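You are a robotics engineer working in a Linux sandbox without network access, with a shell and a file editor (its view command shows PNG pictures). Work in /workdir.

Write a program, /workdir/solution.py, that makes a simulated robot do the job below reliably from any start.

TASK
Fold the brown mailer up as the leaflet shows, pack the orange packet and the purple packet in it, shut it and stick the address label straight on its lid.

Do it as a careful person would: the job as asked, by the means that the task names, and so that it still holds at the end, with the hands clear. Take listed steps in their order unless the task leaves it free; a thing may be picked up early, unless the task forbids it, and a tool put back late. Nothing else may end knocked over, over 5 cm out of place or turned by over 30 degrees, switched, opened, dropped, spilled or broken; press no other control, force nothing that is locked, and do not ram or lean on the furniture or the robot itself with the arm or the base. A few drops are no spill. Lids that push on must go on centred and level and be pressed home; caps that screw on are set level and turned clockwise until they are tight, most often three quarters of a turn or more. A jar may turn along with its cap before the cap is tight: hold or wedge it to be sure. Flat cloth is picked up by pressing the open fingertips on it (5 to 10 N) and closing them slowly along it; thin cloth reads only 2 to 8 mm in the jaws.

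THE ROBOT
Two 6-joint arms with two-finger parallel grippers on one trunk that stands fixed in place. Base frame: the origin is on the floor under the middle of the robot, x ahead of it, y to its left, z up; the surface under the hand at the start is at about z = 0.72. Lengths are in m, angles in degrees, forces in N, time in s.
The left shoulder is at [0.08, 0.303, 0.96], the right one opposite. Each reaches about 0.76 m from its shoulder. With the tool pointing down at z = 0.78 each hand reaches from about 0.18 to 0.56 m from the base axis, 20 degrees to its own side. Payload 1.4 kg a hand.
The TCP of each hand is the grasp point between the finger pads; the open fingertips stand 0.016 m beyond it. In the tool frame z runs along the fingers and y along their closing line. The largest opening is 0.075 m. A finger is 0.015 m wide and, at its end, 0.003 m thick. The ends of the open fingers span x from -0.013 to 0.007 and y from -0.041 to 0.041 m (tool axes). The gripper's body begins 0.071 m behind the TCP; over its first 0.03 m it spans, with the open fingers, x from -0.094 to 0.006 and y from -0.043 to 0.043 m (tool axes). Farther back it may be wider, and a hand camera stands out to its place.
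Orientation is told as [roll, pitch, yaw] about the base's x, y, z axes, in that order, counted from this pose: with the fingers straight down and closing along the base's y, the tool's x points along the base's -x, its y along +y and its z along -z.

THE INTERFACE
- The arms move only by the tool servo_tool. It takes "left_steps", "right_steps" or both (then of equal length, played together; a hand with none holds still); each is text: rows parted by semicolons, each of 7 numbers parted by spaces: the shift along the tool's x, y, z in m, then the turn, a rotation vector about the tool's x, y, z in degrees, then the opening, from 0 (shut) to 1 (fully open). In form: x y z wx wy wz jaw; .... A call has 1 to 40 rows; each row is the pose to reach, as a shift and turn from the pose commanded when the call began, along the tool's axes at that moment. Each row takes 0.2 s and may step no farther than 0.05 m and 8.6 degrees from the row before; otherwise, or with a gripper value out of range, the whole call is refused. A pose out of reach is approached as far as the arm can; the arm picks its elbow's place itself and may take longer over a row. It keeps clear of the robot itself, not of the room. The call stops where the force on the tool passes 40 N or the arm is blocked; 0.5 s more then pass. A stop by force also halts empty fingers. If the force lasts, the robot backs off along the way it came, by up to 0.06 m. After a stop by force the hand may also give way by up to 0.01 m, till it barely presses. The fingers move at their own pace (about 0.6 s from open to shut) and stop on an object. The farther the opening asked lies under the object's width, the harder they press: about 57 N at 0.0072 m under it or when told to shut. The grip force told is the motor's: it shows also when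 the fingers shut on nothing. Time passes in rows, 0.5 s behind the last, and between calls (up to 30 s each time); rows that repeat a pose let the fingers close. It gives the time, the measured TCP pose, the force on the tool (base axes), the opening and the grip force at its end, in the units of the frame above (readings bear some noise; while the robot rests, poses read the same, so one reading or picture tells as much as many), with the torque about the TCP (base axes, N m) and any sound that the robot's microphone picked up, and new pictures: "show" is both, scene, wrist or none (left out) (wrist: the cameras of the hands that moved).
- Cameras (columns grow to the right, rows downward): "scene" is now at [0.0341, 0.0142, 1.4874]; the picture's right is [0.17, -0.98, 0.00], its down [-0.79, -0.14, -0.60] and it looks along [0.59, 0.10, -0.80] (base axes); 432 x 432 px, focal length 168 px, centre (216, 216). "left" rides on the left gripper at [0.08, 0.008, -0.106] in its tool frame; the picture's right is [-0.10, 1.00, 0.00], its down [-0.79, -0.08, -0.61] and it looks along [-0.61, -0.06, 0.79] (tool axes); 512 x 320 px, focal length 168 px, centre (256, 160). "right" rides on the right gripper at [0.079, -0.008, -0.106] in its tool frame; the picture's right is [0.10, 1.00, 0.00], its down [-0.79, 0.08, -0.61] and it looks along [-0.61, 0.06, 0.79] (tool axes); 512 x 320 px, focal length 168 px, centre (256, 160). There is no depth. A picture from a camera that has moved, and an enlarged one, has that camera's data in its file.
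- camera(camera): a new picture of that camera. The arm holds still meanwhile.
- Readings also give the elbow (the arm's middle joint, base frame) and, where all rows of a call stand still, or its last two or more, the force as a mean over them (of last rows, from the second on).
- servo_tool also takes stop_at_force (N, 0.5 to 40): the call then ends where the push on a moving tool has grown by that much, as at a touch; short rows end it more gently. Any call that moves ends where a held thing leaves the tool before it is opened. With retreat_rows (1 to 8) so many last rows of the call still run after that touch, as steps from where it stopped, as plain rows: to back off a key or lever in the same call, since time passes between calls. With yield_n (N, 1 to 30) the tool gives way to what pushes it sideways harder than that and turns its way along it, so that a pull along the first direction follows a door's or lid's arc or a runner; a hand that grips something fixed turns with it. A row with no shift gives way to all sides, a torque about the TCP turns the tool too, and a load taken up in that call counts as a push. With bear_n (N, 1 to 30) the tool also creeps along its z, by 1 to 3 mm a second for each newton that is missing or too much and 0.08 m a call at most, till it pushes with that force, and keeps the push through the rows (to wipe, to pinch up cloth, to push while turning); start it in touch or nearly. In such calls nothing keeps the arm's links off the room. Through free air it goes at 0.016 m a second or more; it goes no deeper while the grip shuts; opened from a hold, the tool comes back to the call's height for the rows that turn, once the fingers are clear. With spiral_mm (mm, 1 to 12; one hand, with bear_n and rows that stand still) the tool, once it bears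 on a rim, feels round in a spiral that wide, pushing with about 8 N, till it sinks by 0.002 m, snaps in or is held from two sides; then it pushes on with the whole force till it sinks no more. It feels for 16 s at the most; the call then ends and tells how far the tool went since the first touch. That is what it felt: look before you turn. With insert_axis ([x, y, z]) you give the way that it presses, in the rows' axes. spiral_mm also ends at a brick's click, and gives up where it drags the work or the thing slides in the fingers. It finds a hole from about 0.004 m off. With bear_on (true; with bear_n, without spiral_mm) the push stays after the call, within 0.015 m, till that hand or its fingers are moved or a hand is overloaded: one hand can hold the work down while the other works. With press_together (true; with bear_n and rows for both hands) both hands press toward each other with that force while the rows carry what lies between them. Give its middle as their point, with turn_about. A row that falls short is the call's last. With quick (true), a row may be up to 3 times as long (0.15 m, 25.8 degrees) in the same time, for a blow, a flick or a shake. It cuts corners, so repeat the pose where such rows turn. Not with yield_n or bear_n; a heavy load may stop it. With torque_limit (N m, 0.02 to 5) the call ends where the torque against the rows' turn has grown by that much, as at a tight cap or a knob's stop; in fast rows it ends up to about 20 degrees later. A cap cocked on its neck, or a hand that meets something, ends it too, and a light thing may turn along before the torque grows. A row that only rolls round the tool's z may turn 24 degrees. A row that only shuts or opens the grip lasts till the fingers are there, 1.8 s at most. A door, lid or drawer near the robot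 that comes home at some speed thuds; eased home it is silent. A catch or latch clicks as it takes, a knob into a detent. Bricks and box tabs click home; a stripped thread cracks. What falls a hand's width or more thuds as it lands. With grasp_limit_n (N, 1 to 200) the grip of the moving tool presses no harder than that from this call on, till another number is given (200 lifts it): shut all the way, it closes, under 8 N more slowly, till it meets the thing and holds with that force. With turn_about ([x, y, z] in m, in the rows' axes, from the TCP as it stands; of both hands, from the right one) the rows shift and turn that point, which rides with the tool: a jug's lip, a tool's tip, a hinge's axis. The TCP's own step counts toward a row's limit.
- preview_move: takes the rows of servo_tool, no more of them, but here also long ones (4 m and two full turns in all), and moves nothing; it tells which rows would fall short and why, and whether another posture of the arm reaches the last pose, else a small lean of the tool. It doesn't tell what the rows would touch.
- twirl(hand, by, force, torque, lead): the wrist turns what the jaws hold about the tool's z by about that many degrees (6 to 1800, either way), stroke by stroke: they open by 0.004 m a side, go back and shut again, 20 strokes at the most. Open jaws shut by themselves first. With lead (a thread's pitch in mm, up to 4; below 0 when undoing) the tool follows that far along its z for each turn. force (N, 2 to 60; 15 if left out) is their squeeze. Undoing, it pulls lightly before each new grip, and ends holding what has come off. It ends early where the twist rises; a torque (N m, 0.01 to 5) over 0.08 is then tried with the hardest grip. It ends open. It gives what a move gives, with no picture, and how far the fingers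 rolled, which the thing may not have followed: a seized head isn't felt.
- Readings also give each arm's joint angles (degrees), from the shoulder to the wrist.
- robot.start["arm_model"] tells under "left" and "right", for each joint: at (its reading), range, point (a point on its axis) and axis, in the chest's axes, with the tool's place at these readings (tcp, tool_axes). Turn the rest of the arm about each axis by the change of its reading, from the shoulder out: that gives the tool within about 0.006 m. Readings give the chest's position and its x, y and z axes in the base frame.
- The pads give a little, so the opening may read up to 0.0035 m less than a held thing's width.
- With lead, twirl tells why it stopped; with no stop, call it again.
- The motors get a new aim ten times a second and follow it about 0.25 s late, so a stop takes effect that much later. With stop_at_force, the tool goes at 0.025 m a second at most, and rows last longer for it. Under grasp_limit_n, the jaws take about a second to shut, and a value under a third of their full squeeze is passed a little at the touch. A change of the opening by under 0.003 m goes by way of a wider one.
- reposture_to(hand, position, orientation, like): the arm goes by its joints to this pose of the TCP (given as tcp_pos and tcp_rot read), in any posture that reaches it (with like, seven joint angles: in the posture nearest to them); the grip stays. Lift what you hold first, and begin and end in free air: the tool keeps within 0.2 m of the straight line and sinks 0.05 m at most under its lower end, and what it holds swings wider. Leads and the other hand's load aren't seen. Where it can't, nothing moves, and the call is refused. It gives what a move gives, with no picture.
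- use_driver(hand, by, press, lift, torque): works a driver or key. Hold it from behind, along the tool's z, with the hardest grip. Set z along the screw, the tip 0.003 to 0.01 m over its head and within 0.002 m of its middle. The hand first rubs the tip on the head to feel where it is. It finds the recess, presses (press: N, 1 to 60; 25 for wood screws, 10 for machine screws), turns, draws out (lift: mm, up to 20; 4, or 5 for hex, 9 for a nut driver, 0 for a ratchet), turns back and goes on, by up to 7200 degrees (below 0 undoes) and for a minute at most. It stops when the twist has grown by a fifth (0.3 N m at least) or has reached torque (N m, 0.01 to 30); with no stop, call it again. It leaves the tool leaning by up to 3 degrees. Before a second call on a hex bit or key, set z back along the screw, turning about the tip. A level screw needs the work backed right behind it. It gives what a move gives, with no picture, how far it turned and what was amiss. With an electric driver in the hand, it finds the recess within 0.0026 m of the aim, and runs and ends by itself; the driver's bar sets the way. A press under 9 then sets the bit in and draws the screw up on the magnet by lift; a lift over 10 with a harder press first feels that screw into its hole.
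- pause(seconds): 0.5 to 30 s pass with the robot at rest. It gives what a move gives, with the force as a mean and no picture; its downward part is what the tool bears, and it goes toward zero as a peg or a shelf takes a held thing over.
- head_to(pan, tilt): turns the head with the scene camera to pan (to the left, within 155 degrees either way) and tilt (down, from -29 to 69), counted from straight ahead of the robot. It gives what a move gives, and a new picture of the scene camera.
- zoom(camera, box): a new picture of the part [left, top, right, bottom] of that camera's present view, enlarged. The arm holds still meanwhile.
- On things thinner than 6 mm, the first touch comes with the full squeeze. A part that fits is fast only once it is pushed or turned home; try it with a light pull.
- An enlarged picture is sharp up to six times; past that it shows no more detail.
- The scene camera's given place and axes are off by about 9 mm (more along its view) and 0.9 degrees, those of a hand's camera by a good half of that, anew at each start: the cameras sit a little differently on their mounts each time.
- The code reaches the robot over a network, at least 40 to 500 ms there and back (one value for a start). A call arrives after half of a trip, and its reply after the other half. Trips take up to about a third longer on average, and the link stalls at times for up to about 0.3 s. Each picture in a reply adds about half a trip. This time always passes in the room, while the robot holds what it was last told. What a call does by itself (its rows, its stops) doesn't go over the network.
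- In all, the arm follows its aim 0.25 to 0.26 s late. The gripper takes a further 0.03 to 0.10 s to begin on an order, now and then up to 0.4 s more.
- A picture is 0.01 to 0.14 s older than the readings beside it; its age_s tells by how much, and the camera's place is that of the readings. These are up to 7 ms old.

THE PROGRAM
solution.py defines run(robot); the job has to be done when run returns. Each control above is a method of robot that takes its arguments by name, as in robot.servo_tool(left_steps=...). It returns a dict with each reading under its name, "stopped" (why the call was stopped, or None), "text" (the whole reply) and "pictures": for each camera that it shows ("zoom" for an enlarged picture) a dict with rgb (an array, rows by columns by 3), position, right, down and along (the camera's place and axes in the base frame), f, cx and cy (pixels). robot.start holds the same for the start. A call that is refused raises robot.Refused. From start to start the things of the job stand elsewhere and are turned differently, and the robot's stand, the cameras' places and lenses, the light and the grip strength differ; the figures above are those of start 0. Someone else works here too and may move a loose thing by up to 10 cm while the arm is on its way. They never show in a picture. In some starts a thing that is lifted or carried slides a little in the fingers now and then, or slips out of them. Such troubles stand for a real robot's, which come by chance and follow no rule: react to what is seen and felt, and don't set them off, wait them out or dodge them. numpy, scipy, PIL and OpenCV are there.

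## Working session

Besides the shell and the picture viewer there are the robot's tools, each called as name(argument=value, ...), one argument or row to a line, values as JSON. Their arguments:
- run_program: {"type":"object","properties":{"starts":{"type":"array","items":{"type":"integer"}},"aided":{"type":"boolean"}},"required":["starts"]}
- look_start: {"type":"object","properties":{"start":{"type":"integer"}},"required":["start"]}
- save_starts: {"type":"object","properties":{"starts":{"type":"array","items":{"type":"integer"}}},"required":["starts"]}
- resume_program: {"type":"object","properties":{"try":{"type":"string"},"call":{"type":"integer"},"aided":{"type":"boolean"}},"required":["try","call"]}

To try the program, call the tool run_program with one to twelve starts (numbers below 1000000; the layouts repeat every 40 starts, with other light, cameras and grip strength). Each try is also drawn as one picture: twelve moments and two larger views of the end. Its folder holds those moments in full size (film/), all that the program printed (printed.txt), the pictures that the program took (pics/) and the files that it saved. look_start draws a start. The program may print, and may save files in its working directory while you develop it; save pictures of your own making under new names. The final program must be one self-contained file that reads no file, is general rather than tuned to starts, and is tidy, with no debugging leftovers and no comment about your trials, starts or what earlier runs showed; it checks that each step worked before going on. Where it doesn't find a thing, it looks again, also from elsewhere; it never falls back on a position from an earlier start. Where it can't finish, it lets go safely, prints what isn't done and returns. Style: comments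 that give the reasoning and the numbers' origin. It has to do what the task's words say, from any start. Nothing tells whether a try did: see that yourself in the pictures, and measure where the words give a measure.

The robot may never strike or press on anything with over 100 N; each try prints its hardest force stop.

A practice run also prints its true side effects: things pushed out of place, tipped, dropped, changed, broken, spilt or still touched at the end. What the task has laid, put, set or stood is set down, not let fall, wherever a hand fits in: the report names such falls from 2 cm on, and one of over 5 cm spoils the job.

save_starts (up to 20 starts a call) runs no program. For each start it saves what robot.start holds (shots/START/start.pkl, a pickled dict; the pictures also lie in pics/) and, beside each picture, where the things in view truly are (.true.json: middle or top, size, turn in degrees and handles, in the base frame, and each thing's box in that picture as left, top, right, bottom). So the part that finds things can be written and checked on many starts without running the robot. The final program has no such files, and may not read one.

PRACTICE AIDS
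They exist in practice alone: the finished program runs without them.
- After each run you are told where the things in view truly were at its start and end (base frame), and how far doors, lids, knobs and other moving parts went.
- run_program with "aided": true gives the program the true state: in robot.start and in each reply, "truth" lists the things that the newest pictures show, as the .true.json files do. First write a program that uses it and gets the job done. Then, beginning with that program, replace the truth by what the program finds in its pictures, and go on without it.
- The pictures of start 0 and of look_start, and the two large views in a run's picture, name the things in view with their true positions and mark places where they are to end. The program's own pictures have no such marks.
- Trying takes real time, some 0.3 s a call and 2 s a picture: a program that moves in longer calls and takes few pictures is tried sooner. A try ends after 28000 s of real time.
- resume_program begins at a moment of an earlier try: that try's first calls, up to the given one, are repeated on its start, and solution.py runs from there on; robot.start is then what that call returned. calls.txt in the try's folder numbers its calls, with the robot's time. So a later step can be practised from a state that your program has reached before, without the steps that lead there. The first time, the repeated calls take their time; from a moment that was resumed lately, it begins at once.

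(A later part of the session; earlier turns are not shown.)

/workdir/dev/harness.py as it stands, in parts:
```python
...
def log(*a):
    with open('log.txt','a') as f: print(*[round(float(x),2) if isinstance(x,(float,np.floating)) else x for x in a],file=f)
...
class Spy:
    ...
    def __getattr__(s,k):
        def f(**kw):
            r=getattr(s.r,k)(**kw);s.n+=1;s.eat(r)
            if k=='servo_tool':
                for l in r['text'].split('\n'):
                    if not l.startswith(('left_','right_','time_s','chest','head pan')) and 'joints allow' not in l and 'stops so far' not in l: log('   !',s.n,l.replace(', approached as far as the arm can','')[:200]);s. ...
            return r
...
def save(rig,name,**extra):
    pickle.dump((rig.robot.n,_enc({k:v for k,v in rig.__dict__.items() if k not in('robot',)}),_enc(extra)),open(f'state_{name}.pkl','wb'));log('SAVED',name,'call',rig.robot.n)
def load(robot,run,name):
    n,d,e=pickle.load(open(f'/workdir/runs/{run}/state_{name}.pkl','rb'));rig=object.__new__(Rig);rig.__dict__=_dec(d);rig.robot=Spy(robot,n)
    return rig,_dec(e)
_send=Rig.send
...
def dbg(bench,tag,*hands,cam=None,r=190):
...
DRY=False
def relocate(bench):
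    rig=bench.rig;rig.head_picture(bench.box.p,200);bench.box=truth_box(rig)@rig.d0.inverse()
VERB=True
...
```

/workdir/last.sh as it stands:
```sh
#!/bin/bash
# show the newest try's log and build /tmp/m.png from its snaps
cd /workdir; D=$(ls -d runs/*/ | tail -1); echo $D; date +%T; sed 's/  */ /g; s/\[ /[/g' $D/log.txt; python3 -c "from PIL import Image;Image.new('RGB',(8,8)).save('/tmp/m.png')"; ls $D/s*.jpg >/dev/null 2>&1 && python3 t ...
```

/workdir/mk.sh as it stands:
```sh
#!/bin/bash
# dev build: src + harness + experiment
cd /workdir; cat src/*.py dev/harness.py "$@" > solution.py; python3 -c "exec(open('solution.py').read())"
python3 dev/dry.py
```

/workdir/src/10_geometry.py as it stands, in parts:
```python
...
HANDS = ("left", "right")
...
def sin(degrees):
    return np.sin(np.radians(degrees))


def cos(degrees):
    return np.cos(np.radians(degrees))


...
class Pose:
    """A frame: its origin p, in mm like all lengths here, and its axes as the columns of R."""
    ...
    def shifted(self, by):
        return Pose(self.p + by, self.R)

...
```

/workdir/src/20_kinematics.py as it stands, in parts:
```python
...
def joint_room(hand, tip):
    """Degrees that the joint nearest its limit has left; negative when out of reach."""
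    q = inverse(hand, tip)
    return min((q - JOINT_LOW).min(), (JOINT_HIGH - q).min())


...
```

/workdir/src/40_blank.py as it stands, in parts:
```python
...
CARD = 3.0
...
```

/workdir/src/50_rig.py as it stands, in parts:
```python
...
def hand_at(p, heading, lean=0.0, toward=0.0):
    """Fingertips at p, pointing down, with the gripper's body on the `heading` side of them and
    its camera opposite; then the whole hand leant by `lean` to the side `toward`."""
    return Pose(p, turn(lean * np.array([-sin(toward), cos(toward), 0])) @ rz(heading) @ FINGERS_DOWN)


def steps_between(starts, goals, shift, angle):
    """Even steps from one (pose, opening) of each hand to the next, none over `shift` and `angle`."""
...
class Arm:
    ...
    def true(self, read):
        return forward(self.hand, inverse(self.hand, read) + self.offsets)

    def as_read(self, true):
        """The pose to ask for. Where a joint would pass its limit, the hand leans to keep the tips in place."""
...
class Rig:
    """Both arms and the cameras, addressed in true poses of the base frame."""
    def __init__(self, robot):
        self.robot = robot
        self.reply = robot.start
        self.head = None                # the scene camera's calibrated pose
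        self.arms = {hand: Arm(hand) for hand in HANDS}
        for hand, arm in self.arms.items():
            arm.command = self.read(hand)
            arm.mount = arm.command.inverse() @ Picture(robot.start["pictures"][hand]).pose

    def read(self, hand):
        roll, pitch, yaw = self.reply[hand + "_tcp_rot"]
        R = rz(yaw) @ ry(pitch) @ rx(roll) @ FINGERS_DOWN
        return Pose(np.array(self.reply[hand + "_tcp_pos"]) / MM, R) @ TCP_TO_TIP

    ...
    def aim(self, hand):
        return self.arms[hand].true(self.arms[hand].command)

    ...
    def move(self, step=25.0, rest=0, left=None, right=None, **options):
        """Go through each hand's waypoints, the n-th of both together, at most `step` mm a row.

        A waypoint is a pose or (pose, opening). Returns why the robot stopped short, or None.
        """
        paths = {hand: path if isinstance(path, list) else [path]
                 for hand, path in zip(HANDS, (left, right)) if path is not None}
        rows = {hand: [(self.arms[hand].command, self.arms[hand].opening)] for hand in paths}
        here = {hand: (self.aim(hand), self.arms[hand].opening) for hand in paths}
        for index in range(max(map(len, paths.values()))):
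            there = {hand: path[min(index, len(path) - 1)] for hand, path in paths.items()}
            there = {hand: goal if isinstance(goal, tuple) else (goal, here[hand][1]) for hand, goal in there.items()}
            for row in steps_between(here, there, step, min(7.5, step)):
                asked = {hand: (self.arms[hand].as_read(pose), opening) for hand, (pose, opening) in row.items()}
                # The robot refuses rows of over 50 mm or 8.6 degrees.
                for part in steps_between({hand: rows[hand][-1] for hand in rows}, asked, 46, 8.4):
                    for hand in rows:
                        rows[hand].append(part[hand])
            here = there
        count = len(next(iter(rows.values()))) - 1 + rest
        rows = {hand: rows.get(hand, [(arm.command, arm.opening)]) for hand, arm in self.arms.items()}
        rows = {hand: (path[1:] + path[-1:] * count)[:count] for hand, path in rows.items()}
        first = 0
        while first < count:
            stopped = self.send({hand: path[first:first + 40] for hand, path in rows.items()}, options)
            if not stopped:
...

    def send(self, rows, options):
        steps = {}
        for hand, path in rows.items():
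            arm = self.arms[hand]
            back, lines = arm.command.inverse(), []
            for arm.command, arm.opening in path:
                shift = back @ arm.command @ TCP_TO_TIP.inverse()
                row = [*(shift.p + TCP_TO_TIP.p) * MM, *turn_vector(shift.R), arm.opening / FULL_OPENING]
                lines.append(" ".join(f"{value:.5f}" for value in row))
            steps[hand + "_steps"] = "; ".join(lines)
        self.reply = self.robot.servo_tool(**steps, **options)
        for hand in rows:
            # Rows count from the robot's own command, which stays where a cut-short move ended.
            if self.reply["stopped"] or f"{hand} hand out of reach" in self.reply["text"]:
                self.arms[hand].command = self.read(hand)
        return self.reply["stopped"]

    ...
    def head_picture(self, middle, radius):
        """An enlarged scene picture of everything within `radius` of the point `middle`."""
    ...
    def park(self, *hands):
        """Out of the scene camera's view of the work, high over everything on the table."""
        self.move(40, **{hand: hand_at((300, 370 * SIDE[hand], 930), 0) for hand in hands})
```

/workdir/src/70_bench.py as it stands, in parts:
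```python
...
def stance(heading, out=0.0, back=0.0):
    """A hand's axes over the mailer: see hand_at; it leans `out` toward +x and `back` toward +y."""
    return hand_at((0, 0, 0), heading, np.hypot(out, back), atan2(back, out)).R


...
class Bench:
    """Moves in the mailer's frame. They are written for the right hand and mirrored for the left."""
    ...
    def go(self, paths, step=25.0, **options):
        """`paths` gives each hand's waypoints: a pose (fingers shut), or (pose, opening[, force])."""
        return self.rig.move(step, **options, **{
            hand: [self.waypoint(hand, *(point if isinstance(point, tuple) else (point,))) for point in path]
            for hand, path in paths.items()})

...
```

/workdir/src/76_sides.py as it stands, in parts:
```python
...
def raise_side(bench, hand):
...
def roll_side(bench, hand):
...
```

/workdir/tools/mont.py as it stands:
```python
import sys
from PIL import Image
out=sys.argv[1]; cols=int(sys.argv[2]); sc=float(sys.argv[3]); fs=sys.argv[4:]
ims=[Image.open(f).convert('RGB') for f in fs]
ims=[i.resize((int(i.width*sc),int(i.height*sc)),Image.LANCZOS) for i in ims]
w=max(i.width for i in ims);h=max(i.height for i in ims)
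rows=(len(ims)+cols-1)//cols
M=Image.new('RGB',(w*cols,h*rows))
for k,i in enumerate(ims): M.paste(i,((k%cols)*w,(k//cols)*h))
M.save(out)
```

resume_program(
  try="075_start1",
  call=240,
)

```text
start 1: the program ran to its end; ended at 584 s after 16 calls; force stops 0; side effects: ord mailer is still touched; ord mailer left inner is still touched; picture: runs/079_start1/film.png
truly, at the start (base frame, m): brown mailer middle [0.414, -0.024, 0.721], turned -91.0 degrees; orange packet middle [0.505, 0.259, 0.728], turned 54.0 degrees; brown mailer inside top [0.418, -0.024, 0.723], turned -91.0 degrees; purple packet middle [0.601, 0.2, 0.728], turned 85.0 degrees; address label middle [0.459, -0.368, 0.795], turned -84.0 degrees; brown mailer right front ear middle [0.333, -0.125, 0.721], turned to -0.0 degrees (shut 90.0, open 0.0); pin cap middle [0.38, 0.535, 0.738], turned -47.0 degrees; brown mailer right wall top middle [0.412, -0.166, 0.721], turned to 0.0 degrees (shut 90.0, open 0.0); brown mailer right outer wall middle [0.412, -0.135, 0.721], turned to -0.0 degrees (shut 90.0, open 0.0); brown mailer right inner wall middle [0.411, -0.196, 0.721], turned to 0.0 degrees (shut 90.0, open 0.0); brown mailer front wall middle [0.334, -0.023, 0.721], turned to 0.0 degrees (shut 90.0, open 0.0); wooden hub middle [0.39, 0.615, 0.746], turned -118.0 degrees; axle cap middle [0.445, 0.534, 0.742], turned 81.0 degrees; brown mailer right back ear middle [0.491, -0.128, 0.721], turned to 0.0 degrees (shut 90.0, open 0.0); bobbin cradle middle [0.465, 0.58, 0.73], turned -90.0 degrees; brown mailer back wall middle [0.494, -0.025, 0.721], turned to -0.0 degrees (shut 90.0, open 0.0)
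truly, at the end (base frame, m): brown mailer middle [0.375, -0.014, 0.721], turned -80.0 degrees; orange packet middle [0.505, 0.259, 0.728], turned 54.0 degrees; brown mailer inside top [0.379, -0.014, 0.723], turned -80.0 degrees; purple packet middle [0.601, 0.2, 0.728], turned 85.0 degrees; brown mailer left inner wall middle [0.352, 0.124, 0.755], turned to 11.5 degrees (shut 90.0, open 0.0); brown mailer right inner wall middle [0.388, -0.09, 0.75], turned to 96.6 degrees (shut 90.0, open 0.0); brown mailer back wall middle [0.43, -0.005, 0.749], turned to 84.1 degrees (shut 90.0, open 0.0); brown mailer right outer wall middle [0.389, -0.097, 0.749], turned to 89.5 degrees (shut 90.0, open 0.0); brown mailer left outer wall middle [0.357, 0.095, 0.721], turned to -0.1 degrees (shut 90.0, open 0.0); brown mailer right wall top middle [0.388, -0.093, 0.777], turned to 82.6 degrees (shut 90.0, open 0.0); brown mailer front wall middle [0.323, -0.023, 0.749], turned to 88.6 degrees (shut 90.0, open 0.0); brown mailer left back ear middle [0.394, 0.071, 0.75], turned to 88.4 degrees (shut 90.0, open 0.0); brown mailer left front ear middle [0.332, 0.059, 0.748], turned to 91.9 degrees (shut 90.0, open 0.0); brown mailer left lid wing middle [0.427, 0.087, 0.827], turned to -18.0 degrees (shut 90.0, open 0.0); brown mailer lid middle [0.436, -0.004, 0.827], turned to 2.1 degrees (shut 90.0, open 0.0); brown mailer right lid wing middle [0.449, -0.095, 0.828], turned to 6.9 degrees (shut 90.0, open 0.0)
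truly, parts that move: brown mailer right front ear turns from 90 (shut) to 0 (open) degrees: -0 at the start, -0 to -0 on the way, -0 at the end; brown mailer right wall top turns from 90 (shut) to 0 (open) degrees: 0 at the start, 0 to 82.6 on the way, 82.6 at the end; brown mailer right outer wall turns from 90 (shut) to 0 (open) degrees: -0 at the start, -0 to 89.5 on the way, 89.5 at the end; brown mailer right inner wall turns from 90 (shut) to 0 (open) degrees: 0 at the start, 0 to 96.6 on the way, 96.6 at the end; brown mailer front wall turns from 90 (shut) to 0 (open) degrees: 0 at the start, 0 to 88.6 on the way, 88.6 at the end; brown mailer right back ear turns from 90 (shut) to 0 (open) degrees: 0 at the start, 0 to 89.4 on the way, 89.4 at the end; brown mailer back wall turns from 90 (shut) to 0 (open) degrees: -0 at the start, -0 to 85.9 on the way, 84.1 at the end; brown mailer left inner wall turns from 90 (shut) to 0 (open) degrees: 0.7 at the start, -1.6 to 13.2 on the way, 11.5 at the end
```

```bash
cd /workdir && ./last.sh 2 1
```

```text
runs/079_start1/
21:04:04
-0.00000 -0.00000 0.00000 0.00000 0.00000 0.00000 0.00000; -0.00000 -0.00000 0.00000 0.00000 0.00000 0.00000 0.00000; -0.00000 -0.00000 0.00000 0.0000
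[-2.9, -4.7, 25.2] [0.0, -0.13, -0.08] [31.9, 37.4, 0.0, 127.5, -16.2, 60.1, -56.4]
-0.00000 -0.00000 0.00000 0.00000 0.00000 0.00000 0.00000; -0.00000 -0.00000 0.00000 0.00000 0.00000 0.00000 0.00000; -0.00000 -0.00000 0.00000 0.0000
[-3.3, -3.6, 24.5] [0.01, -0.22, -0.08] [31.9, 37.4, 0.0, 127.4, -16.3, 60.1, -56.4]
-0.00000 -0.00000 0.00000 0.00000 0.00000 0.00000 0.00000; -0.00000 -0.00000 0.00000 0.00000 0.00000 0.00000 0.00000; -0.00000 -0.00000 0.00000 0.0000
[-3.4, -4.6, 24.9] [0.07, -0.11, -0.01] [31.9, 37.4, 0.0, 127.5, -16.3, 60.1, -56.4]
-0.00000 -0.00000 0.00000 0.00000 0.00000 0.00000 0.00000; -0.00000 -0.00000 0.00000 0.00000 0.00000 0.00000 0.00000; -0.00000 -0.00000 0.00000 0.0000
[-2.5, -3.5, 25.5] [0.03, -0.15, -0.04] [31.9, 37.4, 0.0, 127.5, -16.3, 60.0, -56.4]
#245 t562 stroke |l [147.9 2.2 56.5] e[1 -3 0] F[2 -1 0]
-0.00000 -0.00000 0.00000 0.00000 0.00000 0.00000 0.00000; -0.00000 -0.00000 0.00000 0.00000 0.00000 0.00000 0.00000; -0.00000 -0.00000 0.00000 0.0000
[-2.9, -4.5, 25.4] [0.02, -0.16, -0.04] [31.9, 37.4, 0.0, 127.5, -16.3, 60.0, -56.4]
-0.00000 -0.00000 0.00000 0.00000 0.00000 0.00000 0.00000; -0.00000 -0.00000 0.00000 0.00000 0.00000 0.00000 0.00000; -0.00000 -0.00000 0.00000 0.0000
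[-3.9, -5.3, 24.9] [0.05, -0.12, -0.02] [31.9, 37.4, 0.0, 127.4, -16.4, 60.0, -56.4]
-0.00000 -0.00000 0.00000 0.00000 0.00000 0.00000 0.00000; -0.00000 -0.00000 0.00000 0.00000 0.00000 0.00000 0.00000; -0.00000 -0.00000 0.00000 0.0000
[-2.7, -4.5, 24.9] [0.0, -0.13, -0.01] [31.9, 37.4, 0.0, 127.5, -16.4, 60.0, -56.4]
-0.00000 -0.00000 0.00000 0.00000 0.00000 0.00000 0.00000; -0.00000 -0.00000 0.00000 0.00000 0.00000 0.00000 0.00000; -0.00000 -0.00000 0.00000 0.0000
[-2.0, -3.9, 24.7] [0.01, -0.09, -0.01] [31.9, 37.4, 0.0, 127.5, -16.4, 60.0, -56.4]
#250 t574 stroke |l [157.5 1.7 61.2] e[10 -3 5] F[6 -2 2]
-0.00000 -0.00000 0.00000 0.00000 0.00000 0.00000 0.00000; -0.00000 -0.00000 0.00000 0.00000 0.00000 0.00000 0.00000; -0.00000 -0.00000 0.00000 0.0000
[-3.1, -3.9, 24.8] [0.02, -0.15, -0.04] [31.9, 37.4, 0.0, 127.5, -16.4, 60.0, -56.4]
-0.00000 -0.00000 0.00000 0.00000 0.00000 0.00000 0.00000; -0.00000 -0.00000 0.00000 0.00000 0.00000 0.00000 0.00000; -0.00000 -0.00000 0.00000 0.0000
[-2.3, -4.0, 25.2] [0.01, -0.14, -0.08] [31.9, 37.4, 0.0, 127.4, -16.4, 60.0, -56.4]
-0.00000 -0.00000 0.00000 0.00000 0.00000 0.00000 0.00000; -0.00000 -0.00000 0.00000 0.00000 0.00000 0.00000 0.00000; -0.00000 -0.00000 0.00000 0.0000
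[-2.8, -4.5, 24.6] [0.04, -0.14, -0.02] [31.9, 37.4, 0.0, 127.4, -16.4, 60.0, -56.4]
#254 t582 gripped |l [141.6 7.1 41.3] e[1 0 -1] F[-1 0 1] w2.3
-0.00000 -0.00000 0.00000 0.00000 0.00000 0.00000 0.00000; -0.00000 -0.00000 0.00000 0.00000 0.00000 0.00000 0.00000
[-2.0, -3.3, 24.8] [0.09, -0.1, -0.02] [31.9, 37.4, 0.0, 127.4, -16.4, 60.0, -56.4]
#256 t583 felt 26.8 |l [141.5 6.7 33.1] e[1 0 3] F[0 -1 9] w2.3
EXC AssertionError() [('main', "raise_side(bench,'left')"), ('raise_side', 'assert DRY or LASTA.get("Rt", 0) + LASTA.get("Ri", 0) > 60')]
```

```bash
cd /workdir && python3 - <<'E'
s=open('src/50_rig.py').read()
a=s.index("        rows = {hand: [(self.arms[hand].command, self.arms[hand].opening)] for hand in paths}")
b=s.index("    def send(")
s=s[:a]+'''        here, rows = {hand: (self.aim(hand), self.arms[hand].opening) for hand in paths}, []
        for index in range(max(map(len, paths.values()))):
            there = {hand: path[min(index, len(path) - 1)] for hand, path in paths.items()}
            there = {hand: goal if isinstance(goal, tuple) else (goal, here[hand][1]) for hand, goal in there.items()}
            rows += [{hand: (self.arms[hand].as_read(pose), opening) for hand, (pose, opening) in row.items()}
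                     for row in steps_between(here, there, step, min(7.5, step))]
            here = there
        return self.play(rows + rows[-1:] * rest, options)

    def play(self, rows, options):
        overloads = 0
        while rows:
            # The robot refuses rows of over 50 mm or 8.6 degrees, and calls of over 40 rows.
            before = [{hand: (self.arms[hand].command, self.arms[hand].opening) for hand in rows[0]}] + rows
            rows = [part for start, goal in zip(before, rows) for part in steps_between(start, goal, 46, 8.4)]
            stopped = self.send({hand: [row[hand] for row in rows[:40]] for hand in rows[0]}, options)
            if not stopped:
                rows = rows[40:]
                continue
            # Card that gives way between the fingers looks to the robot like a lost load, and
            # card that snaps makes the force peak for a moment. Neither is a reason to give up.
            overloads += "left the tool" not in stopped
            if "stop_at_force" in options or overloads > 1:
                return stopped
            rows = rows[int(re.search(r"stopped in row (\\d+)", self.reply["text"])[1]) - 1:]
        return None

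'''+s[b:]
open('src/50_rig.py','w').write(s)
s=open('dev/harness.py').read()
s=s.replace("3*('passed its limit' in l)","1*('passed its limit' in l)")
open('dev/harness.py','w').write(s)
E
cat > dev/e2.py <<'E'


def main(robot):
    global VERB;VERB=False
    rig,e=load(robot,'075_start1','held');bench=Bench(rig,e['B'])
    held=Pose((18,10,CARD),stance(180,38,-15))
    raise_side(bench,'left')
    save(rig,'raised',B=bench.box)
    roll_side(bench,'left')
    bench.go({'left':[Pose((130,-20,110),stance(130,30,-20))]})
    p=Pose((130,0,10),stance(130,30,-20));bench.go({'left':[p]});bench.go({'left':[p.shifted(-30*Z)]},stop_at_force=8);dbg(bench,'stop','left','right')
    bench.go({'left':[Pose((130,-20,110),stance(130,30,-20))]})
    save(rig,'rolled',B=bench.box)
E
./mk.sh dev/e2.py
```

```text
dry done
```

resume_program(
  try="075_start1",
  call=240,
  aided=true,
)

```text
start 1: the program ran to its end; ended at 627 s after 40 calls; force stops 0; side effects: ord mailer is still touched; picture: runs/080_start1/film.png
truly, at the start (base frame, m): brown mailer middle [0.414, -0.024, 0.721], turned -91.0 degrees; orange packet middle [0.505, 0.259, 0.728], turned 54.0 degrees; brown mailer inside top [0.418, -0.024, 0.723], turned -91.0 degrees; purple packet middle [0.601, 0.2, 0.728], turned 85.0 degrees; address label middle [0.459, -0.368, 0.795], turned -84.0 degrees; brown mailer right front ear middle [0.333, -0.125, 0.721], turned to -0.0 degrees (shut 90.0, open 0.0); pin cap middle [0.38, 0.535, 0.738], turned -47.0 degrees; brown mailer right wall top middle [0.412, -0.166, 0.721], turned to 0.0 degrees (shut 90.0, open 0.0); brown mailer right outer wall middle [0.412, -0.135, 0.721], turned to -0.0 degrees (shut 90.0, open 0.0); brown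 mailer right inner wall middle [0.411, -0.196, 0.721], turned to 0.0 degrees (shut 90.0, open 0.0); brown mailer front wall middle [0.334, -0.023, 0.721], turned to 0.0 degrees (shut 90.0, open 0.0); wooden hub middle [0.39, 0.615, 0.746], turned -118.0 degrees; axle cap middle [0.445, 0.534, 0.742], turned 81.0 degrees; brown mailer right back ear middle [0.491, -0.128, 0.721], turned to 0.0 degrees (shut 90.0, open 0.0); bobbin cradle middle [0.465, 0.58, 0.73], turned -90.0 degrees; brown mailer back wall middle [0.494, -0.025, 0.721], turned to -0.0 degrees (shut 90.0, open 0.0)
truly, at the end (base frame, m): brown mailer middle [0.377, -0.011, 0.721], turned -81.0 degrees; orange packet middle [0.505, 0.259, 0.728], turned 54.0 degrees; brown mailer inside top [0.38, -0.01, 0.723], turned -81.0 degrees; purple packet middle [0.601, 0.2, 0.728], turned 85.0 degrees; brown mailer right inner wall middle [0.389, -0.087, 0.75], turned to 96.5 degrees (shut 90.0, open 0.0); brown mailer right outer wall middle [0.39, -0.094, 0.749], turned to 89.5 degrees (shut 90.0, open 0.0); brown mailer back wall middle [0.431, -0.002, 0.749], turned to 84.2 degrees (shut 90.0, open 0.0); brown mailer right wall top middle [0.389, -0.09, 0.777], turned to 82.7 degrees (shut 90.0, open 0.0); brown mailer front wall middle [0.324, -0.02, 0.749], turned to 88.5 degrees (shut 90.0, open 0.0); brown mailer left wall top middle [0.364, 0.068, 0.777], turned to 80.1 degrees (shut 90.0, open 0.0); brown mailer left inner wall middle [0.364, 0.064, 0.751], turned to 99.1 degrees (shut 90.0, open 0.0); brown mailer left lid wing middle [0.427, 0.089, 0.828], turned to -17.8 degrees (shut 90.0, open 0.0); brown mailer lid middle [0.436, -0.001, 0.827], turned to 3.3 degrees (shut 90.0, open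 0.0); brown mailer left front ear middle [0.334, 0.063, 0.748], turned to 89.4 degrees (shut 90.0, open 0.0); brown mailer left outer wall middle [0.363, 0.071, 0.749], turned to 89.5 degrees (shut 90.0, open 0.0); brown mailer right lid wing middle [0.448, -0.092, 0.828], turned to 6.8 degrees (shut 90.0, open 0.0)
truly, parts that move: brown mailer right front ear turns from 90 (shut) to 0 (open) degrees: -0 at the start, -0 to -0 on the way, -0 at the end; brown mailer right wall top turns from 90 (shut) to 0 (open) degrees: 0 at the start, 0 to 82.7 on the way, 82.7 at the end; brown mailer right outer wall turns from 90 (shut) to 0 (open) degrees: -0 at the start, -0 to 89.5 on the way, 89.5 at the end; brown mailer right inner wall turns from 90 (shut) to 0 (open) degrees: 0 at the start, 0 to 96.6 on the way, 96.5 at the end; brown mailer front wall turns from 90 (shut) to 0 (open) degrees: 0 at the start, 0 to 88.6 on the way, 88.5 at the end; brown mailer right back ear turns from 90 (shut) to 0 (open) degrees: 0 at the start, 0 to 89.4 on the way, 89.4 at the end; brown mailer back wall turns from 90 (shut) to 0 (open) degrees: -0 at the start, -0 to 85.9 on the way, 84.2 at the end; brown mailer left inner wall turns from 90 (shut) to 0 (open) degrees: 0.7 at the start, -4.6 to 110.6 on the way, 99.1 at the end
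```

```bash
cd /workdir && ./last.sh 2 1
```

```text
runs/080_start1/
21:07:12
#245 t562 stroke d[-1 1 0] B=84 F=89 Lbe=88 Lfe=92 Li=-1 Lid=1 Lt=3 Lw=-19 Ro=90 Rt=83 Rw=7 |l [147.7 3.6 56.3] e[1 -1 0] F[4 -2 1]
#250 t574 stroke d[-2 1 1] Li=15 Lo=2 Lt=59 |l [156.6 2. 60.8] e[9 -3 5] F[5 -3 2]
#254 t582 gripped d[-2 1 1] Li=14 Lo=8 Ri=97 |l [141.7 7.5 42.2] e[1 1 0] F[-1 0 1] w2.3
#256 t583 felt 26.4 d[-2 1 1] Lo=-0 |l [141.5 6.9 33.5] e[1 0 4] F[3 -3 9] w2.3
#258 t591 up d[-2 1 1] Li=-5 Lo=90 Lt=14 |l [75.7 9. 90.3] e[12 -7 -3] F[7 1 -3] w2.3
#260 t595 let go d[-3 2 0] Li=2 Lid=3 Lo=49 |l [123.3 12. 109. ] e[0 1 -2] F[0 0 -4] w20.2
SAVED raised call 260
#263 t600 over d[-3 2 0] Li=9 Lo=90 Lt=70 |l [63.2 -6.5 55.6] e[0 0 1] F[1 -1 4] w74.0
#265 t603 150 d[-3 2 0] Li=53 Lt=91 |l [69. -6.3 24.8] e[-1 5 4] F[4 0 4] w32.9
#268 t609 pinched d[-3 2 0] Lfe=90 Li=111 Lt=70 |l [81.6 -5. 23. ] e[2 1 1] F[-2 1 5] w8.5
#270 t612 inner d[-4 3 0] Li=104 Lt=77 |l [92.7 -10.5 19.2] e[-17 5 2] F[0 0 2] w24.3
#272 t614 down 7 d[-4 3 0] |l [93.6 -10.9 18.4] e[-20 8 4] F[-3 0 4] w24.3
#274 t617 down 11 d[-4 3 0] Li=102 Lt=79 |l [94.6 -12. 15.1] e[-34 16 5] F[-5 2 4] w24.3
 ! 275 heard: click, click
#276 t619 off d[-4 3 0] Li=99 Lt=80 |l [80.2 -5.1 90. ] e[1 0 0] F[1 1 -2] w29.3
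 ! 279 stopped in row 2 (left hand): the force on the tool changed by as much as was asked; the commanded pose now lies on the row's line, as far along as the tool got
#279 t625 stop d[-4 4 0] |l [130.9 -3.9 0.7] e[0 0 0] F[1 -1 5] |r [11.6 9.9 5.3] e[-32 44 33] F[-1 -1 3]
SAVED rolled call 280
```

```bash
cd /workdir && python3 - <<'E'
s=open('src/50_rig.py').read()
s=s.replace('''        overloads = 0
        while rows:
''','''        overloads = 0
        still = {hand: (arm.command, arm.opening) for hand, arm in self.arms.items()}
        while rows:
''')
s=s.replace('''            rows = rows[int(re.search(r"stopped in row (\\d+)", self.reply["text"])[1]) - 1:]
''','''            # A stop slackens the other hand too, which may have been holding the mailer down.
            done = int(re.search(r"stopped in row (\\d+)", self.reply["text"])[1]) - 1
            rows = [still | row for row in rows[done:]]
''')
s=s.replace('''        for hand in rows:
            # Rows count''','''        self.clicks += self.reply["text"].count("click")
        for hand in HANDS:
            # Rows count''')
s=s.replace("        self.head = None ","        self.clicks = 0                 # how many the microphone has picked up\n        self.head = None ")
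open('src/50_rig.py','w').write(s)
s=open('dev/harness.py').read()
s=s.replace("rig.robot=Spy(robot,n)\n","rig.robot=Spy(robot,n);rig.clicks=0\n")
open('dev/harness.py','w').write(s)
E
cat > dev/e2.py <<'E'


def main(robot):
    global VERB;VERB=False
    rig,e=load(robot,'080_start1','rolled');bench=Bench(rig,e['B'])
    if not DRY: rig.arms['right'].command=rig.read('right')
    held=Pose((18,10,CARD),stance(180,38,-15))
    bench.go({'right':[held.shifted(90*Z),Pose((130,-20,110),stance(130,30,-20))]})
    relocate(bench)
    p=Pose((78,-5,57),stance(180,20,-10))
    bench.go({h:[p.shifted(30*Z),p.shifted(8*Z)] for h in HANDS})
    bench.go({h:[p.shifted(-10*Z)] for h in HANDS},5,rest=3);dbg(bench,'press','left','right',cam='truth')
    bench.go({h:[p.shifted(30*Z)] for h in HANDS})
    rig.park(*HANDS)
    relocate(bench);dbg(bench,'',cam='scene');save(rig,'box',B=bench.box)
    rig.head_picture(np.array((450,0,720)),500);log([(k,v) for k,v in rig.robot.now.items() if 'label' in k or 'lid' in k or 'tuck' in k])
E
./mk.sh dev/e2.py
```

```text
dry stop KeyError('pictures') picture = Picture(self.robot.zoom(camera="scene", box=[int(v) for v in box])["pictures"]["zoom"])
```

resume_program(
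  try="080_start1",
  call=280,
  aided=true,
)

```text
start 1: the program ran to its end; ended at 642 s after 10 calls; force stops 0; side effects: none; picture: runs/081_start1/film.png
truly, at the start (base frame, m): brown mailer middle [0.414, -0.024, 0.721], turned -91.0 degrees; orange packet middle [0.505, 0.259, 0.728], turned 54.0 degrees; brown mailer inside top [0.418, -0.024, 0.723], turned -91.0 degrees; purple packet middle [0.601, 0.2, 0.728], turned 85.0 degrees; address label middle [0.459, -0.368, 0.795], turned -84.0 degrees; brown mailer right front ear middle [0.333, -0.125, 0.721], turned to -0.0 degrees (shut 90.0, open 0.0); pin cap middle [0.38, 0.535, 0.738], turned -47.0 degrees; brown mailer right wall top middle [0.412, -0.166, 0.721], turned to 0.0 degrees (shut 90.0, open 0.0); brown mailer right outer wall middle [0.412, -0.135, 0.721], turned to -0.0 degrees (shut 90.0, open 0.0); brown mailer right inner wall middle [0.411, -0.196, 0.721], turned to 0.0 degrees (shut 90.0, open 0.0); brown mailer front wall middle [0.334, -0.023, 0.721], turned to 0.0 degrees (shut 90.0, open 0.0); wooden hub middle [0.39, 0.615, 0.746], turned -118.0 degrees; axle cap middle [0.445, 0.534, 0.742], turned 81.0 degrees; brown mailer right back ear middle [0.491, -0.128, 0.721], turned to 0.0 degrees (shut 90.0, open 0.0); bobbin cradle middle [0.465, 0.58, 0.73], turned -90.0 degrees; brown mailer back wall middle [0.494, -0.025, 0.721], turned to -0.0 degrees (shut 90.0, open 0.0)
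truly, at the end (base frame, m): brown mailer middle [0.376, -0.011, 0.721], turned -81.0 degrees; orange packet middle [0.505, 0.259, 0.728], turned 54.0 degrees; brown mailer inside top [0.38, -0.011, 0.723], turned -81.0 degrees; purple packet middle [0.601, 0.2, 0.728], turned 85.0 degrees; address label middle [0.459, -0.368, 0.795], turned -84.0 degrees; label feeder middle [0.507, -0.363, 0.757], turned -84.0 degrees; wooden hub middle [0.39, 0.615, 0.746], turned -118.0 degrees; brown mailer left lid wing middle [0.427, 0.089, 0.828], turned to -17.8 degrees (shut 90.0, open 0.0); brown mailer right lid wing middle [0.448, -0.093, 0.828], turned to 6.8 degrees (shut 90.0, open 0.0); brown mailer right wall top middle [0.389, -0.09, 0.777], turned to 82.7 degrees (shut 90.0, open 0.0); bobbin cradle middle [0.465, 0.58, 0.73], turned -90.0 degrees; brown mailer right outer wall middle [0.39, -0.094, 0.749], turned to 89.5 degrees (shut 90.0, open 0.0); brown mailer left wall top middle [0.363, 0.068, 0.777], turned to 80.1 degrees (shut 90.0, open 0.0); brown mailer right inner wall middle [0.388, -0.087, 0.75], turned to 96.5 degrees (shut 90.0, open 0.0); brown mailer left outer wall middle [0.363, 0.071, 0.749], turned to 89.5 degrees (shut 90.0, open 0.0); brown mailer right back ear middle [0.421, -0.085, 0.75], turned to 89.4 degrees (shut 90.0, open 0.0)
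truly, parts that move: brown mailer right front ear turns from 90 (shut) to 0 (open) degrees: -0 at the start, -0 to -0 on the way, -0 at the end; brown mailer right wall top turns from 90 (shut) to 0 (open) degrees: 0 at the start, 0 to 82.7 on the way, 82.7 at the end; brown mailer right outer wall turns from 90 (shut) to 0 (open) degrees: -0 at the start, -0 to 90.5 on the way, 89.5 at the end; brown mailer right inner wall turns from 90 (shut) to 0 (open) degrees: 0 at the start, 0 to 96.6 on the way, 96.5 at the end; brown mailer front wall turns from 90 (shut) to 0 (open) degrees: 0 at the start, 0 to 88.6 on the way, 88.5 at the end; brown mailer right back ear turns from 90 (shut) to 0 (open) degrees: 0 at the start, 0 to 90.4 on the way, 89.4 at the end; brown mailer back wall turns from 90 (shut) to 0 (open) degrees: -0 at the start, -0 to 85.9 on the way, 84.2 at the end; brown mailer left inner wall turns from 90 (shut) to 0 (open) degrees: 0.7 at the start, -4.6 to 110.6 on the way, 99 at the end
```

```bash
cd /workdir && ./last.sh 2 1.5
```

```text
runs/081_start1/
21:09:33
#285 t635 press d[-0 -0 0] B=84 F=88 Li=99 Lid=3 Lo=91 Lt=80 Lw=-18 Rbe=90 Ri=96 Ro=90 Rt=83 Rw=7 |l [77.5 -5.4 54.4] e[-1 0 7] F[6 -7 26] |r [81. -11. 52.3] e[3 -6 5] F[3 -6 28]
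#289 t641 d[-0 -0 0] Lo=90
SAVED box call 289
[('address label', {'name': 'address label', 'centre': [0.459, -0.368, 0.795], 'size': [0.06, 0.07, 0.0], 'yaw': -84.0, 'tilt': 0, 'foot_top_z': [0.795, 0.796]}), ('label feeder', {'name': 'label feeder', 'centre': [0.507, -0.363, 0.757], 'size': [0.12, 0.118, 0.075], 'yaw': -84.0, 'tilt': 0, 'foot_top_z': [0.72, 0.795]}), ('brown mailer left lid wing', {'name': 'brown mailer left lid wing', 'centre': [0.427, 0.089, 0.828], 'handles': [[0.43, 0.107, 0.838]], 'moves': 'turns', 'axis': [0.04, 0.01, 1.0], 'pivot': [0.424, 0.069, 0.825], 'now': -17.8, 'shut_open': [90.0, 0.0]}), ('brown mailer right lid wing', {'name': 'brown mailer right lid wing', 'centre': [0.448, -0.093, 0.828], 'handles': [[0.449, -0.111, 0.839]], 'moves': 'turns', 'axis': [-0.04, -0.01, -1.0], 'pivot': [0.447, -0.073, 0.825], 'now': 6.8, 'shut_open': [90.0, 0.0]})]
```

View /tmp/m.png

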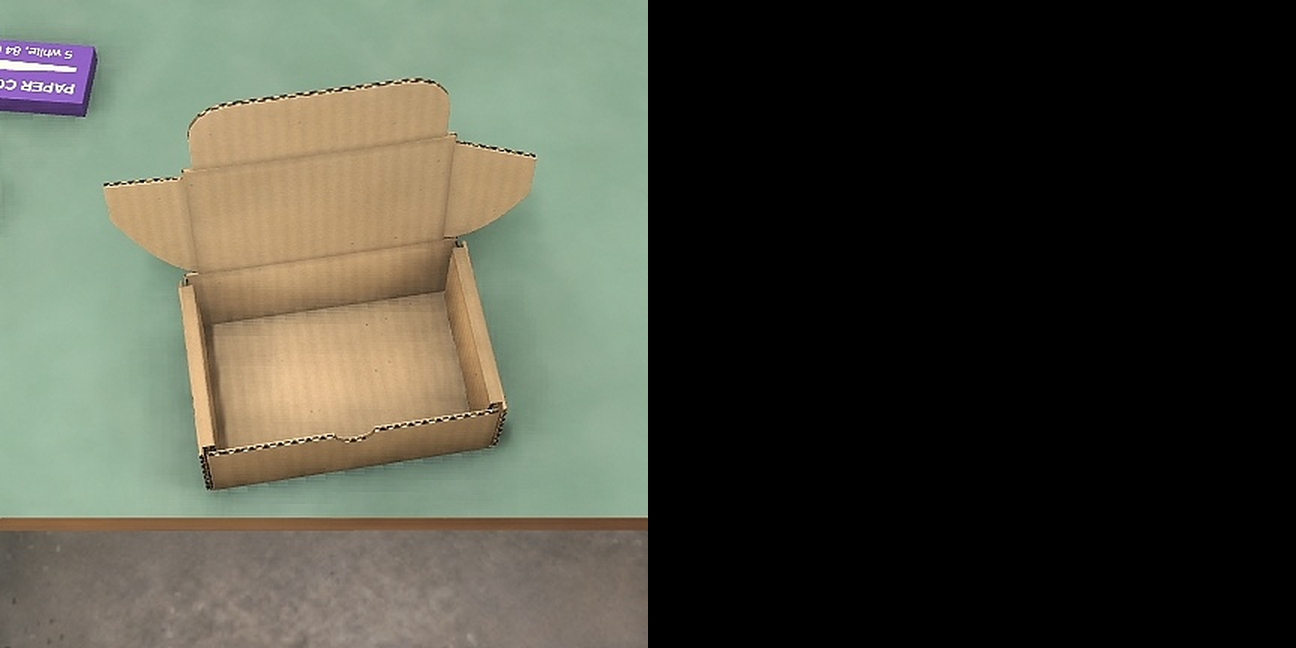

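```bash
cd /workdir
cat dev/lib.py; python3 - <<'E'
exec(open('/workdir/dev/design.py').read())
import json,glob
bad=0
for s in range(40):
    T={}
    for f in glob.glob(f'/workdir/shots/{s}/pics/*.true.json')+glob.glob(f'/workdir/shots/{s}/*.true.json'):
        j=json.load(open(f));j=j if isinstance(j,list) else j.get('things',j)
        for t in j: T[t['name']]=t
    out=[]
    for n in('orange packet','purple packet'):
        if n not in T: out.append('?');continue
        t=T[n];c=np.array(t['centre'])*1000
        best=max((min(joint_room('left',hand_at((c[0]-15*cos(h),c[1]-15*sin(h),724),h,l,h+180)),40)-l/20,l,h) for h in(t['yaw'],t['yaw']+180) for l in range(10,51,5))
        out.append(f"{c[:2].astype(int)} {t['yaw']:.0f} room{best[0]:.0f} l{best[1]}" if best[0]<25 else 'ok')
    if out!=['ok','ok']: print(s,out)
print(T['orange packet'])
E
```

```text
import glob,pickle,json,sys,time
for _f in sorted(glob.glob('/workdir/src/*.py')): exec(compile(open(_f).read(),_f,'exec'))
np.set_printoptions(precision=1,suppress=True,linewidth=170)
1 ['ok', '[601 200] 85 room-5 l10']
10 ['ok', '[589 345] -81 room13 l15']
11 ['[262 349] -152 room20 l10', 'ok']
18 ['ok', '[609 259] 72 room8 l40']
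23 ['[628 418] 123 room4 l50', 'ok']
25 ['ok', '[275 292] -151 room22 l10']
30 ['ok', '[612 179] -99 room-5 l10']
35 ['ok', '[570 173] 79 room19 l10']
{'name': 'orange packet', 'centre': [0.399, 0.351, 0.728], 'size': [0.092, 0.048, 0.016], 'yaw': -102.0, 'tilt': 0, 'foot_top_z': [0.72, 0.736], 'box': [290, 77, 336, 102]}
```

```bash
cd /workdir && cat src/30_vision.py src/40_blank.py src/60_calibrate.py; ls shots/0 shots/0/pics
```

```text
# ---------------------------------------------------------------- pictures

class Picture:
    """A picture with its pinhole camera; `pose` may be replaced by a calibrated one."""

    def __init__(self, data):
        self.rgb = np.asarray(data["rgb"], np.float32)
        axes = np.column_stack([data["right"], data["down"], data["along"]])
        self.pose = Pose(np.array(data["position"]) / MM, Rotation.from_matrix(axes).as_matrix())
        self.f = data["f"]
        self.centre = np.array([data["cx"], data["cy"]]) - 0.5
        self.smooth = gaussian_filter(self.rgb, (0.7, 0.7, 0))
        red, green, _ = np.moveaxis(self.smooth, -1, 0)
        # Card is redder and the mat greener than grey, however bright the light is.
        self.redness = (red - green) / (red + green + 10)

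    def project(self, points, pose=None):
        seen = (pose or self.pose).inverse() @ points
        return seen[..., :2] / np.maximum(seen[..., 2:], 1) * self.f + self.centre

    def rays(self, pixels):
        flat = (np.asarray(pixels, float) - self.centre) / self.f
        return np.concatenate([flat, np.ones_like(flat[..., :1])], -1) @ self.pose.R.T

    def on_level(self, pixels, z):
        rays = self.rays(pixels)
        return self.pose.p + rays * (z - self.pose.p[2]) / rays[..., 2:]

    def holds(self, pixels, margin=3):
        size = np.array(self.rgb.shape[1::-1])
        return ((pixels >= margin) & (pixels < size - 1 - margin)).all(-1)

    def from_above(self, image, frame, xs, ys, z=0):
        """`image` resampled on a grid in a plane of `frame`; rows follow ys, columns xs."""
        gx, gy = np.meshgrid(xs, ys)
        pixels = self.project(frame @ np.stack([gx, gy, np.full(gx.shape, z)], -1))
        return cv2.remap(image, pixels.astype(np.float32), None, cv2.INTER_LINEAR)


def sample(image, pixels):
    if image.ndim == 3:
        return np.stack([sample(image[..., c], pixels) for c in range(image.shape[2])], -1)
    return map_coordinates(image, [pixels[..., 1], pixels[..., 0]], order=1, mode="nearest")


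def points_along(lines, spacing, inset=0.0):
    """Points on polylines, kept `inset` from each corner, and the lines' directions there."""
    points, directions = [], []
    for line in lines:
        for a, b in zip(np.array(line, float), np.array(line[1:], float)):
            length = np.linalg.norm(b - a)
            if length > 2 * inset:
                for s in np.linspace(inset, length - inset, max(2, int(length / spacing))):
                    points.append(a + (b - a) * s / length)
                    directions.append((b - a) / length)
    return np.array(points), np.array(directions)


def edge_in_picture(picture, points, directions, pose=None):
    """Pixels of points on edges, and the unit normals of those edges in the picture."""
    pixels = picture.project(points, pose)
    along = unit(picture.project(points + 0.1 * directions, pose) - pixels + 1e-12)
    return pixels, np.stack([-along[..., 1], along[..., 0]], -1)


# Outline of one open finger as its hand's camera sees it, in the fingertips' frame.
FINGER_OUTLINE = np.array([(3.2, 50.2, -33.3), (4.2, 46.1, -25.9), (4.8, 40.9, 1.2), (6, 37.5, -1),
                           (-6, 38.1, 1.5), (-32.5, 39.4, -23)])


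def camera_shift_from_fingers(pictures, mount):
    """How far a hand's camera sits from its given mount, by where it sees the open fingers."""
    points, directions = points_along([FINGER_OUTLINE, FINGER_OUTLINE * (1, -1, 1)], 1.0, 0.3)
    _, normals = edge_in_picture(pictures[0], points, directions, mount)
    best = np.zeros(3)
    for step, count in ((1.5, 12), (0.5, 4), (0.15, 4)):
        ticks = np.arange(-count, count + 1) * step
        shifts = best + np.stack(np.meshgrid(ticks, ticks, ticks[::2]), -1).reshape(-1, 3) @ mount.R.T
        pixels = pictures[0].project(points - shifts[:, None], mount).astype(np.float32)
        across = (normals * max(step, 1)).astype(np.float32)
        score = 0
        for picture in pictures:
            one, other = (cv2.remap(picture.smooth, pixels + s * across, None, cv2.INTER_LINEAR)
                          for s in (1, -1))
            score = score + np.sqrt(np.linalg.norm(one - other, axis=-1)).mean(1)
        best = shifts[score.argmax()]
    return best


# --------------------------------------------------------------- the blank
# The mailer's frame: origin on the table under the middle of its floor, x toward the
# right wall, y toward the lid. Sizes are measured on pictures of the flat blank.

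CARD = 3.0
SLOT = [(74.3, 16.5), (74.3, 38.5), (78.7, 38.5), (78.7, 16.5), (74.3, 16.5)]
# Cut edges of the right half, with the card to their left. The narrow slits are left out.
HALF_OUTLINE = [
    [(10, -107), (80, -107)], [(80, -105.2), (102, -103.7), (127.8, -90), (127.8, -59)],
    [(128, -54), (138.2, -54)], [(138.2, -50), (197.7, -47), (197.7, -38)],
    [(197.7, -17), (197.7, 17)], [(197.7, 38), (197.7, 47), (138.2, 50)], [(138.2, 54), (128, 54)],
    [(127.8, 59), (127.8, 90), (102, 103.7), (80, 105.2)], [(117.5, 153), (117.5, 186), (72, 202.5)],
    [(67, 211), (67, 235)], [(45, 257.7), (0, 257.7)],
    SLOT, [(x, -y) for x, y in SLOT[::-1]]]
BLANK_EDGES = ([[(x, y, CARD / 2) for x, y in line] for line in HALF_OUTLINE]
               + [[(-x, y, CARD / 2) for x, y in line[::-1]] for line in HALF_OUTLINE])
HALF_SHAPE = [(80, -107), (102, -104), (128, -90), (128, -54), (138, -54), (198, -47), (198, 47),
              (138, 54), (128, 54), (128, 90), (102, 104), (76, 108), (98, 124), (117.5, 153),
              (117.5, 186), (72, 203), (67, 240), (50, 258)]
BLANK_SHAPE = np.array(HALF_SHAPE + [(-x, y) for x, y in HALF_SHAPE[::-1]])


def on_table(x, y, yaw):
    return Pose((x, y, TABLE_Z), rz(yaw))


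def search_blank(picture):
    """Rough pose of the flat blank: its shape, turned in steps, matched to the view from above."""
    cell = 4
    xs, ys = np.arange(-200, 1100, cell), np.arange(-750, 750, cell)
    redness = picture.from_above(picture.redness, on_table(0, 0, 0), xs, ys)
    middle = redness[np.ix_(abs(ys) < 350, (xs > 250) & (xs < 650))]
    mat, card = np.percentile(middle, [20, 90])
    cardlike = np.clip((redness - (mat + card) / 2) / (card - mat) * 4, -1, 1).astype(np.float32)
    best = (-np.inf,)
    for yaw in range(0, 360, 4):
        shape = np.zeros((151, 151), np.uint8)
        cv2.fillPoly(shape, [np.rint(BLANK_SHAPE @ rz(yaw)[:2, :2].T / cell + 75).astype(np.int32)], 1)
        template = (2.0 * shape - cv2.dilate(shape, np.ones((11, 11)))).astype(np.float32)
        _, score, _, (column, row) = cv2.minMaxLoc(cv2.matchTemplate(cardlike, template, cv2.TM_CCORR))
        best = max(best, (score / abs(template).sum(), xs[column + 75], ys[row + 75], yaw))
    return on_table(*best[1:]), best[0]


def find_cut_edges(picture, points, directions, pose, reach):
    """Where, within `reach` pixels of each expected edge point, card gives way to the mat."""
    pixels, normals = edge_in_picture(picture, points, directions, pose)
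    offsets = np.arange(-reach - 2, reach + 2.01, 0.25)
    probes = pixels[:, None] + normals[:, None] * offsets[:, None]
    red, redness = sample(picture.smooth[..., 0], probes), sample(picture.redness, probes)
    inside = picture.holds(pixels)
    if inside.sum() < 20:
        return pixels, normals, np.zeros(len(pixels), bool)
    mat, card = np.percentile(redness[inside], [10, 85])
    step = ((red[:, 5:-11] - red[:, 11:-5]) * (redness[:, :-16] > 0.3 * mat + 0.7 * card)
            * (np.minimum(redness[:, 16:], redness[:, 12:-4]) < 0.4 * mat + 0.6 * card))
    found = pixels + normals * offsets[8:-8][step.argmax(1)][:, None]
    return found, normals, inside & (step.max(1) > 8)


def camera_from_edges(picture, pose, edges=BLANK_EDGES, reaches=(25, 15, 8, 4, 3)):
    """The camera's pose in the mailer's frame, refined from `pose`, and how many points fit."""
    points, directions = points_along(edges, 2.5, 2)
    fitting = 0
    for reach in reaches:
        found, normals, good = find_cut_edges(picture, points, directions, pose, reach)
        if good.sum() < 20:
            return pose, 0

        def moved(v):
            return Pose(pose.p + v[:3], turn(v[3:]) @ pose.R)

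        def misses(v):
            return ((picture.project(points[good], moved(v)) - found[good]) * normals[good]).sum(1)

        fit = least_squares(misses, np.zeros(6), loss="cauchy", f_scale=reach / 6)
        pose, fitting = moved(fit.x), int((abs(fit.fun) < 1).sum())
    return pose, fitting


# ------------------------------------------------------------- calibration

def calibration_views(hand, blank):
    """Poses over the blank that differ enough in roll and lean to tell the joints' errors apart."""
    toward = blank @ (0, 50, 0) - arm_base(hand)
    ahead = atan2(toward[1], toward[0])
    reach = min(np.hypot(*toward[:2]) - 20, 410)
    spot = arm_base(hand) * (1, 1, 0) + (reach * cos(ahead), reach * sin(ahead), TABLE_Z + 110)
    return [hand_at(spot, ahead + SIDE[hand] * roll, lean, ahead + SIDE[hand] * side)
            for roll, lean, side in ((50, 0, 0), (0, 25, 180), (-55, 0, 0), (-10, 25, -110), (20, 25, 110))]


def calibrate(rig, blank):
    """Find the joints' and hand cameras' errors, with the flat blank as the target."""
    views, shifts = [], {}
    for hand, arm in rig.arms.items():
        pictures, guess = [], blank
        for pose in calibration_views(hand, blank):
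            rig.move(40, rest=1, **{hand: (pose, FULL_OPENING)})
            picture = rig.hand_picture(hand)
            pictures.append(picture)
            seen, fitting = camera_from_edges(picture, guess.inverse() @ picture.pose)
            if fitting > 150:
                guess = picture.pose @ seen.inverse()
                views.append((hand, inverse(hand, rig.read(hand)), seen))
        shifts[hand] = camera_shift_from_fingers(pictures, arm.mount)
        rig.park(hand)

    def unpack(v):
        arms = {hand: (part[:6], Pose(rig.arms[hand].mount.p + part[6:9], turn(part[9:]) @ rig.arms[hand].mount.R))
                for hand, part in zip(HANDS, v[3:].reshape(2, 12))}
        return on_table(*(v[:3] + (*blank.p[:2], blank.yaw))), arms

    def misses(v):
        target, arms = unpack(v)
        out = []
        for hand, q, seen in views:
            miss = (target @ seen).inverse() @ forward(hand, q + arms[hand][0]) @ arms[hand][1]
            out += [miss.p, turn_vector(miss.R) / 0.25]
        for hand, part in zip(HANDS, v[3:].reshape(2, 12)):
            # The fingers fix where the tips lie in the camera's frame, best across its view.
            tips = arms[hand][1].inverse().p - rig.arms[hand].mount.shifted(shifts[hand]).inverse().p
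            out += [part[:6] / 1.5, part[9:] / 0.4, tips / (0.3, 0.3, 1.0)]
        return np.concatenate(out)

    fit = least_squares(misses, np.zeros(27), loss="soft_l1", f_scale=2)
    blank, arms = unpack(fit.x)
    for hand, arm in rig.arms.items():
        arm.offsets, arm.mount = arms[hand]
    log("calib", len(views), np.sqrt(np.mean(fit.fun ** 2)), fit.x, shifts)
    return blank


shots/0:
pics
start.pkl

shots/0/pics:
000_left.json
000_left.png
000_left.true.json
000_right.json
000_right.png
000_right.true.json
000_scene.json
000_scene.png
000_scene.true.json
```

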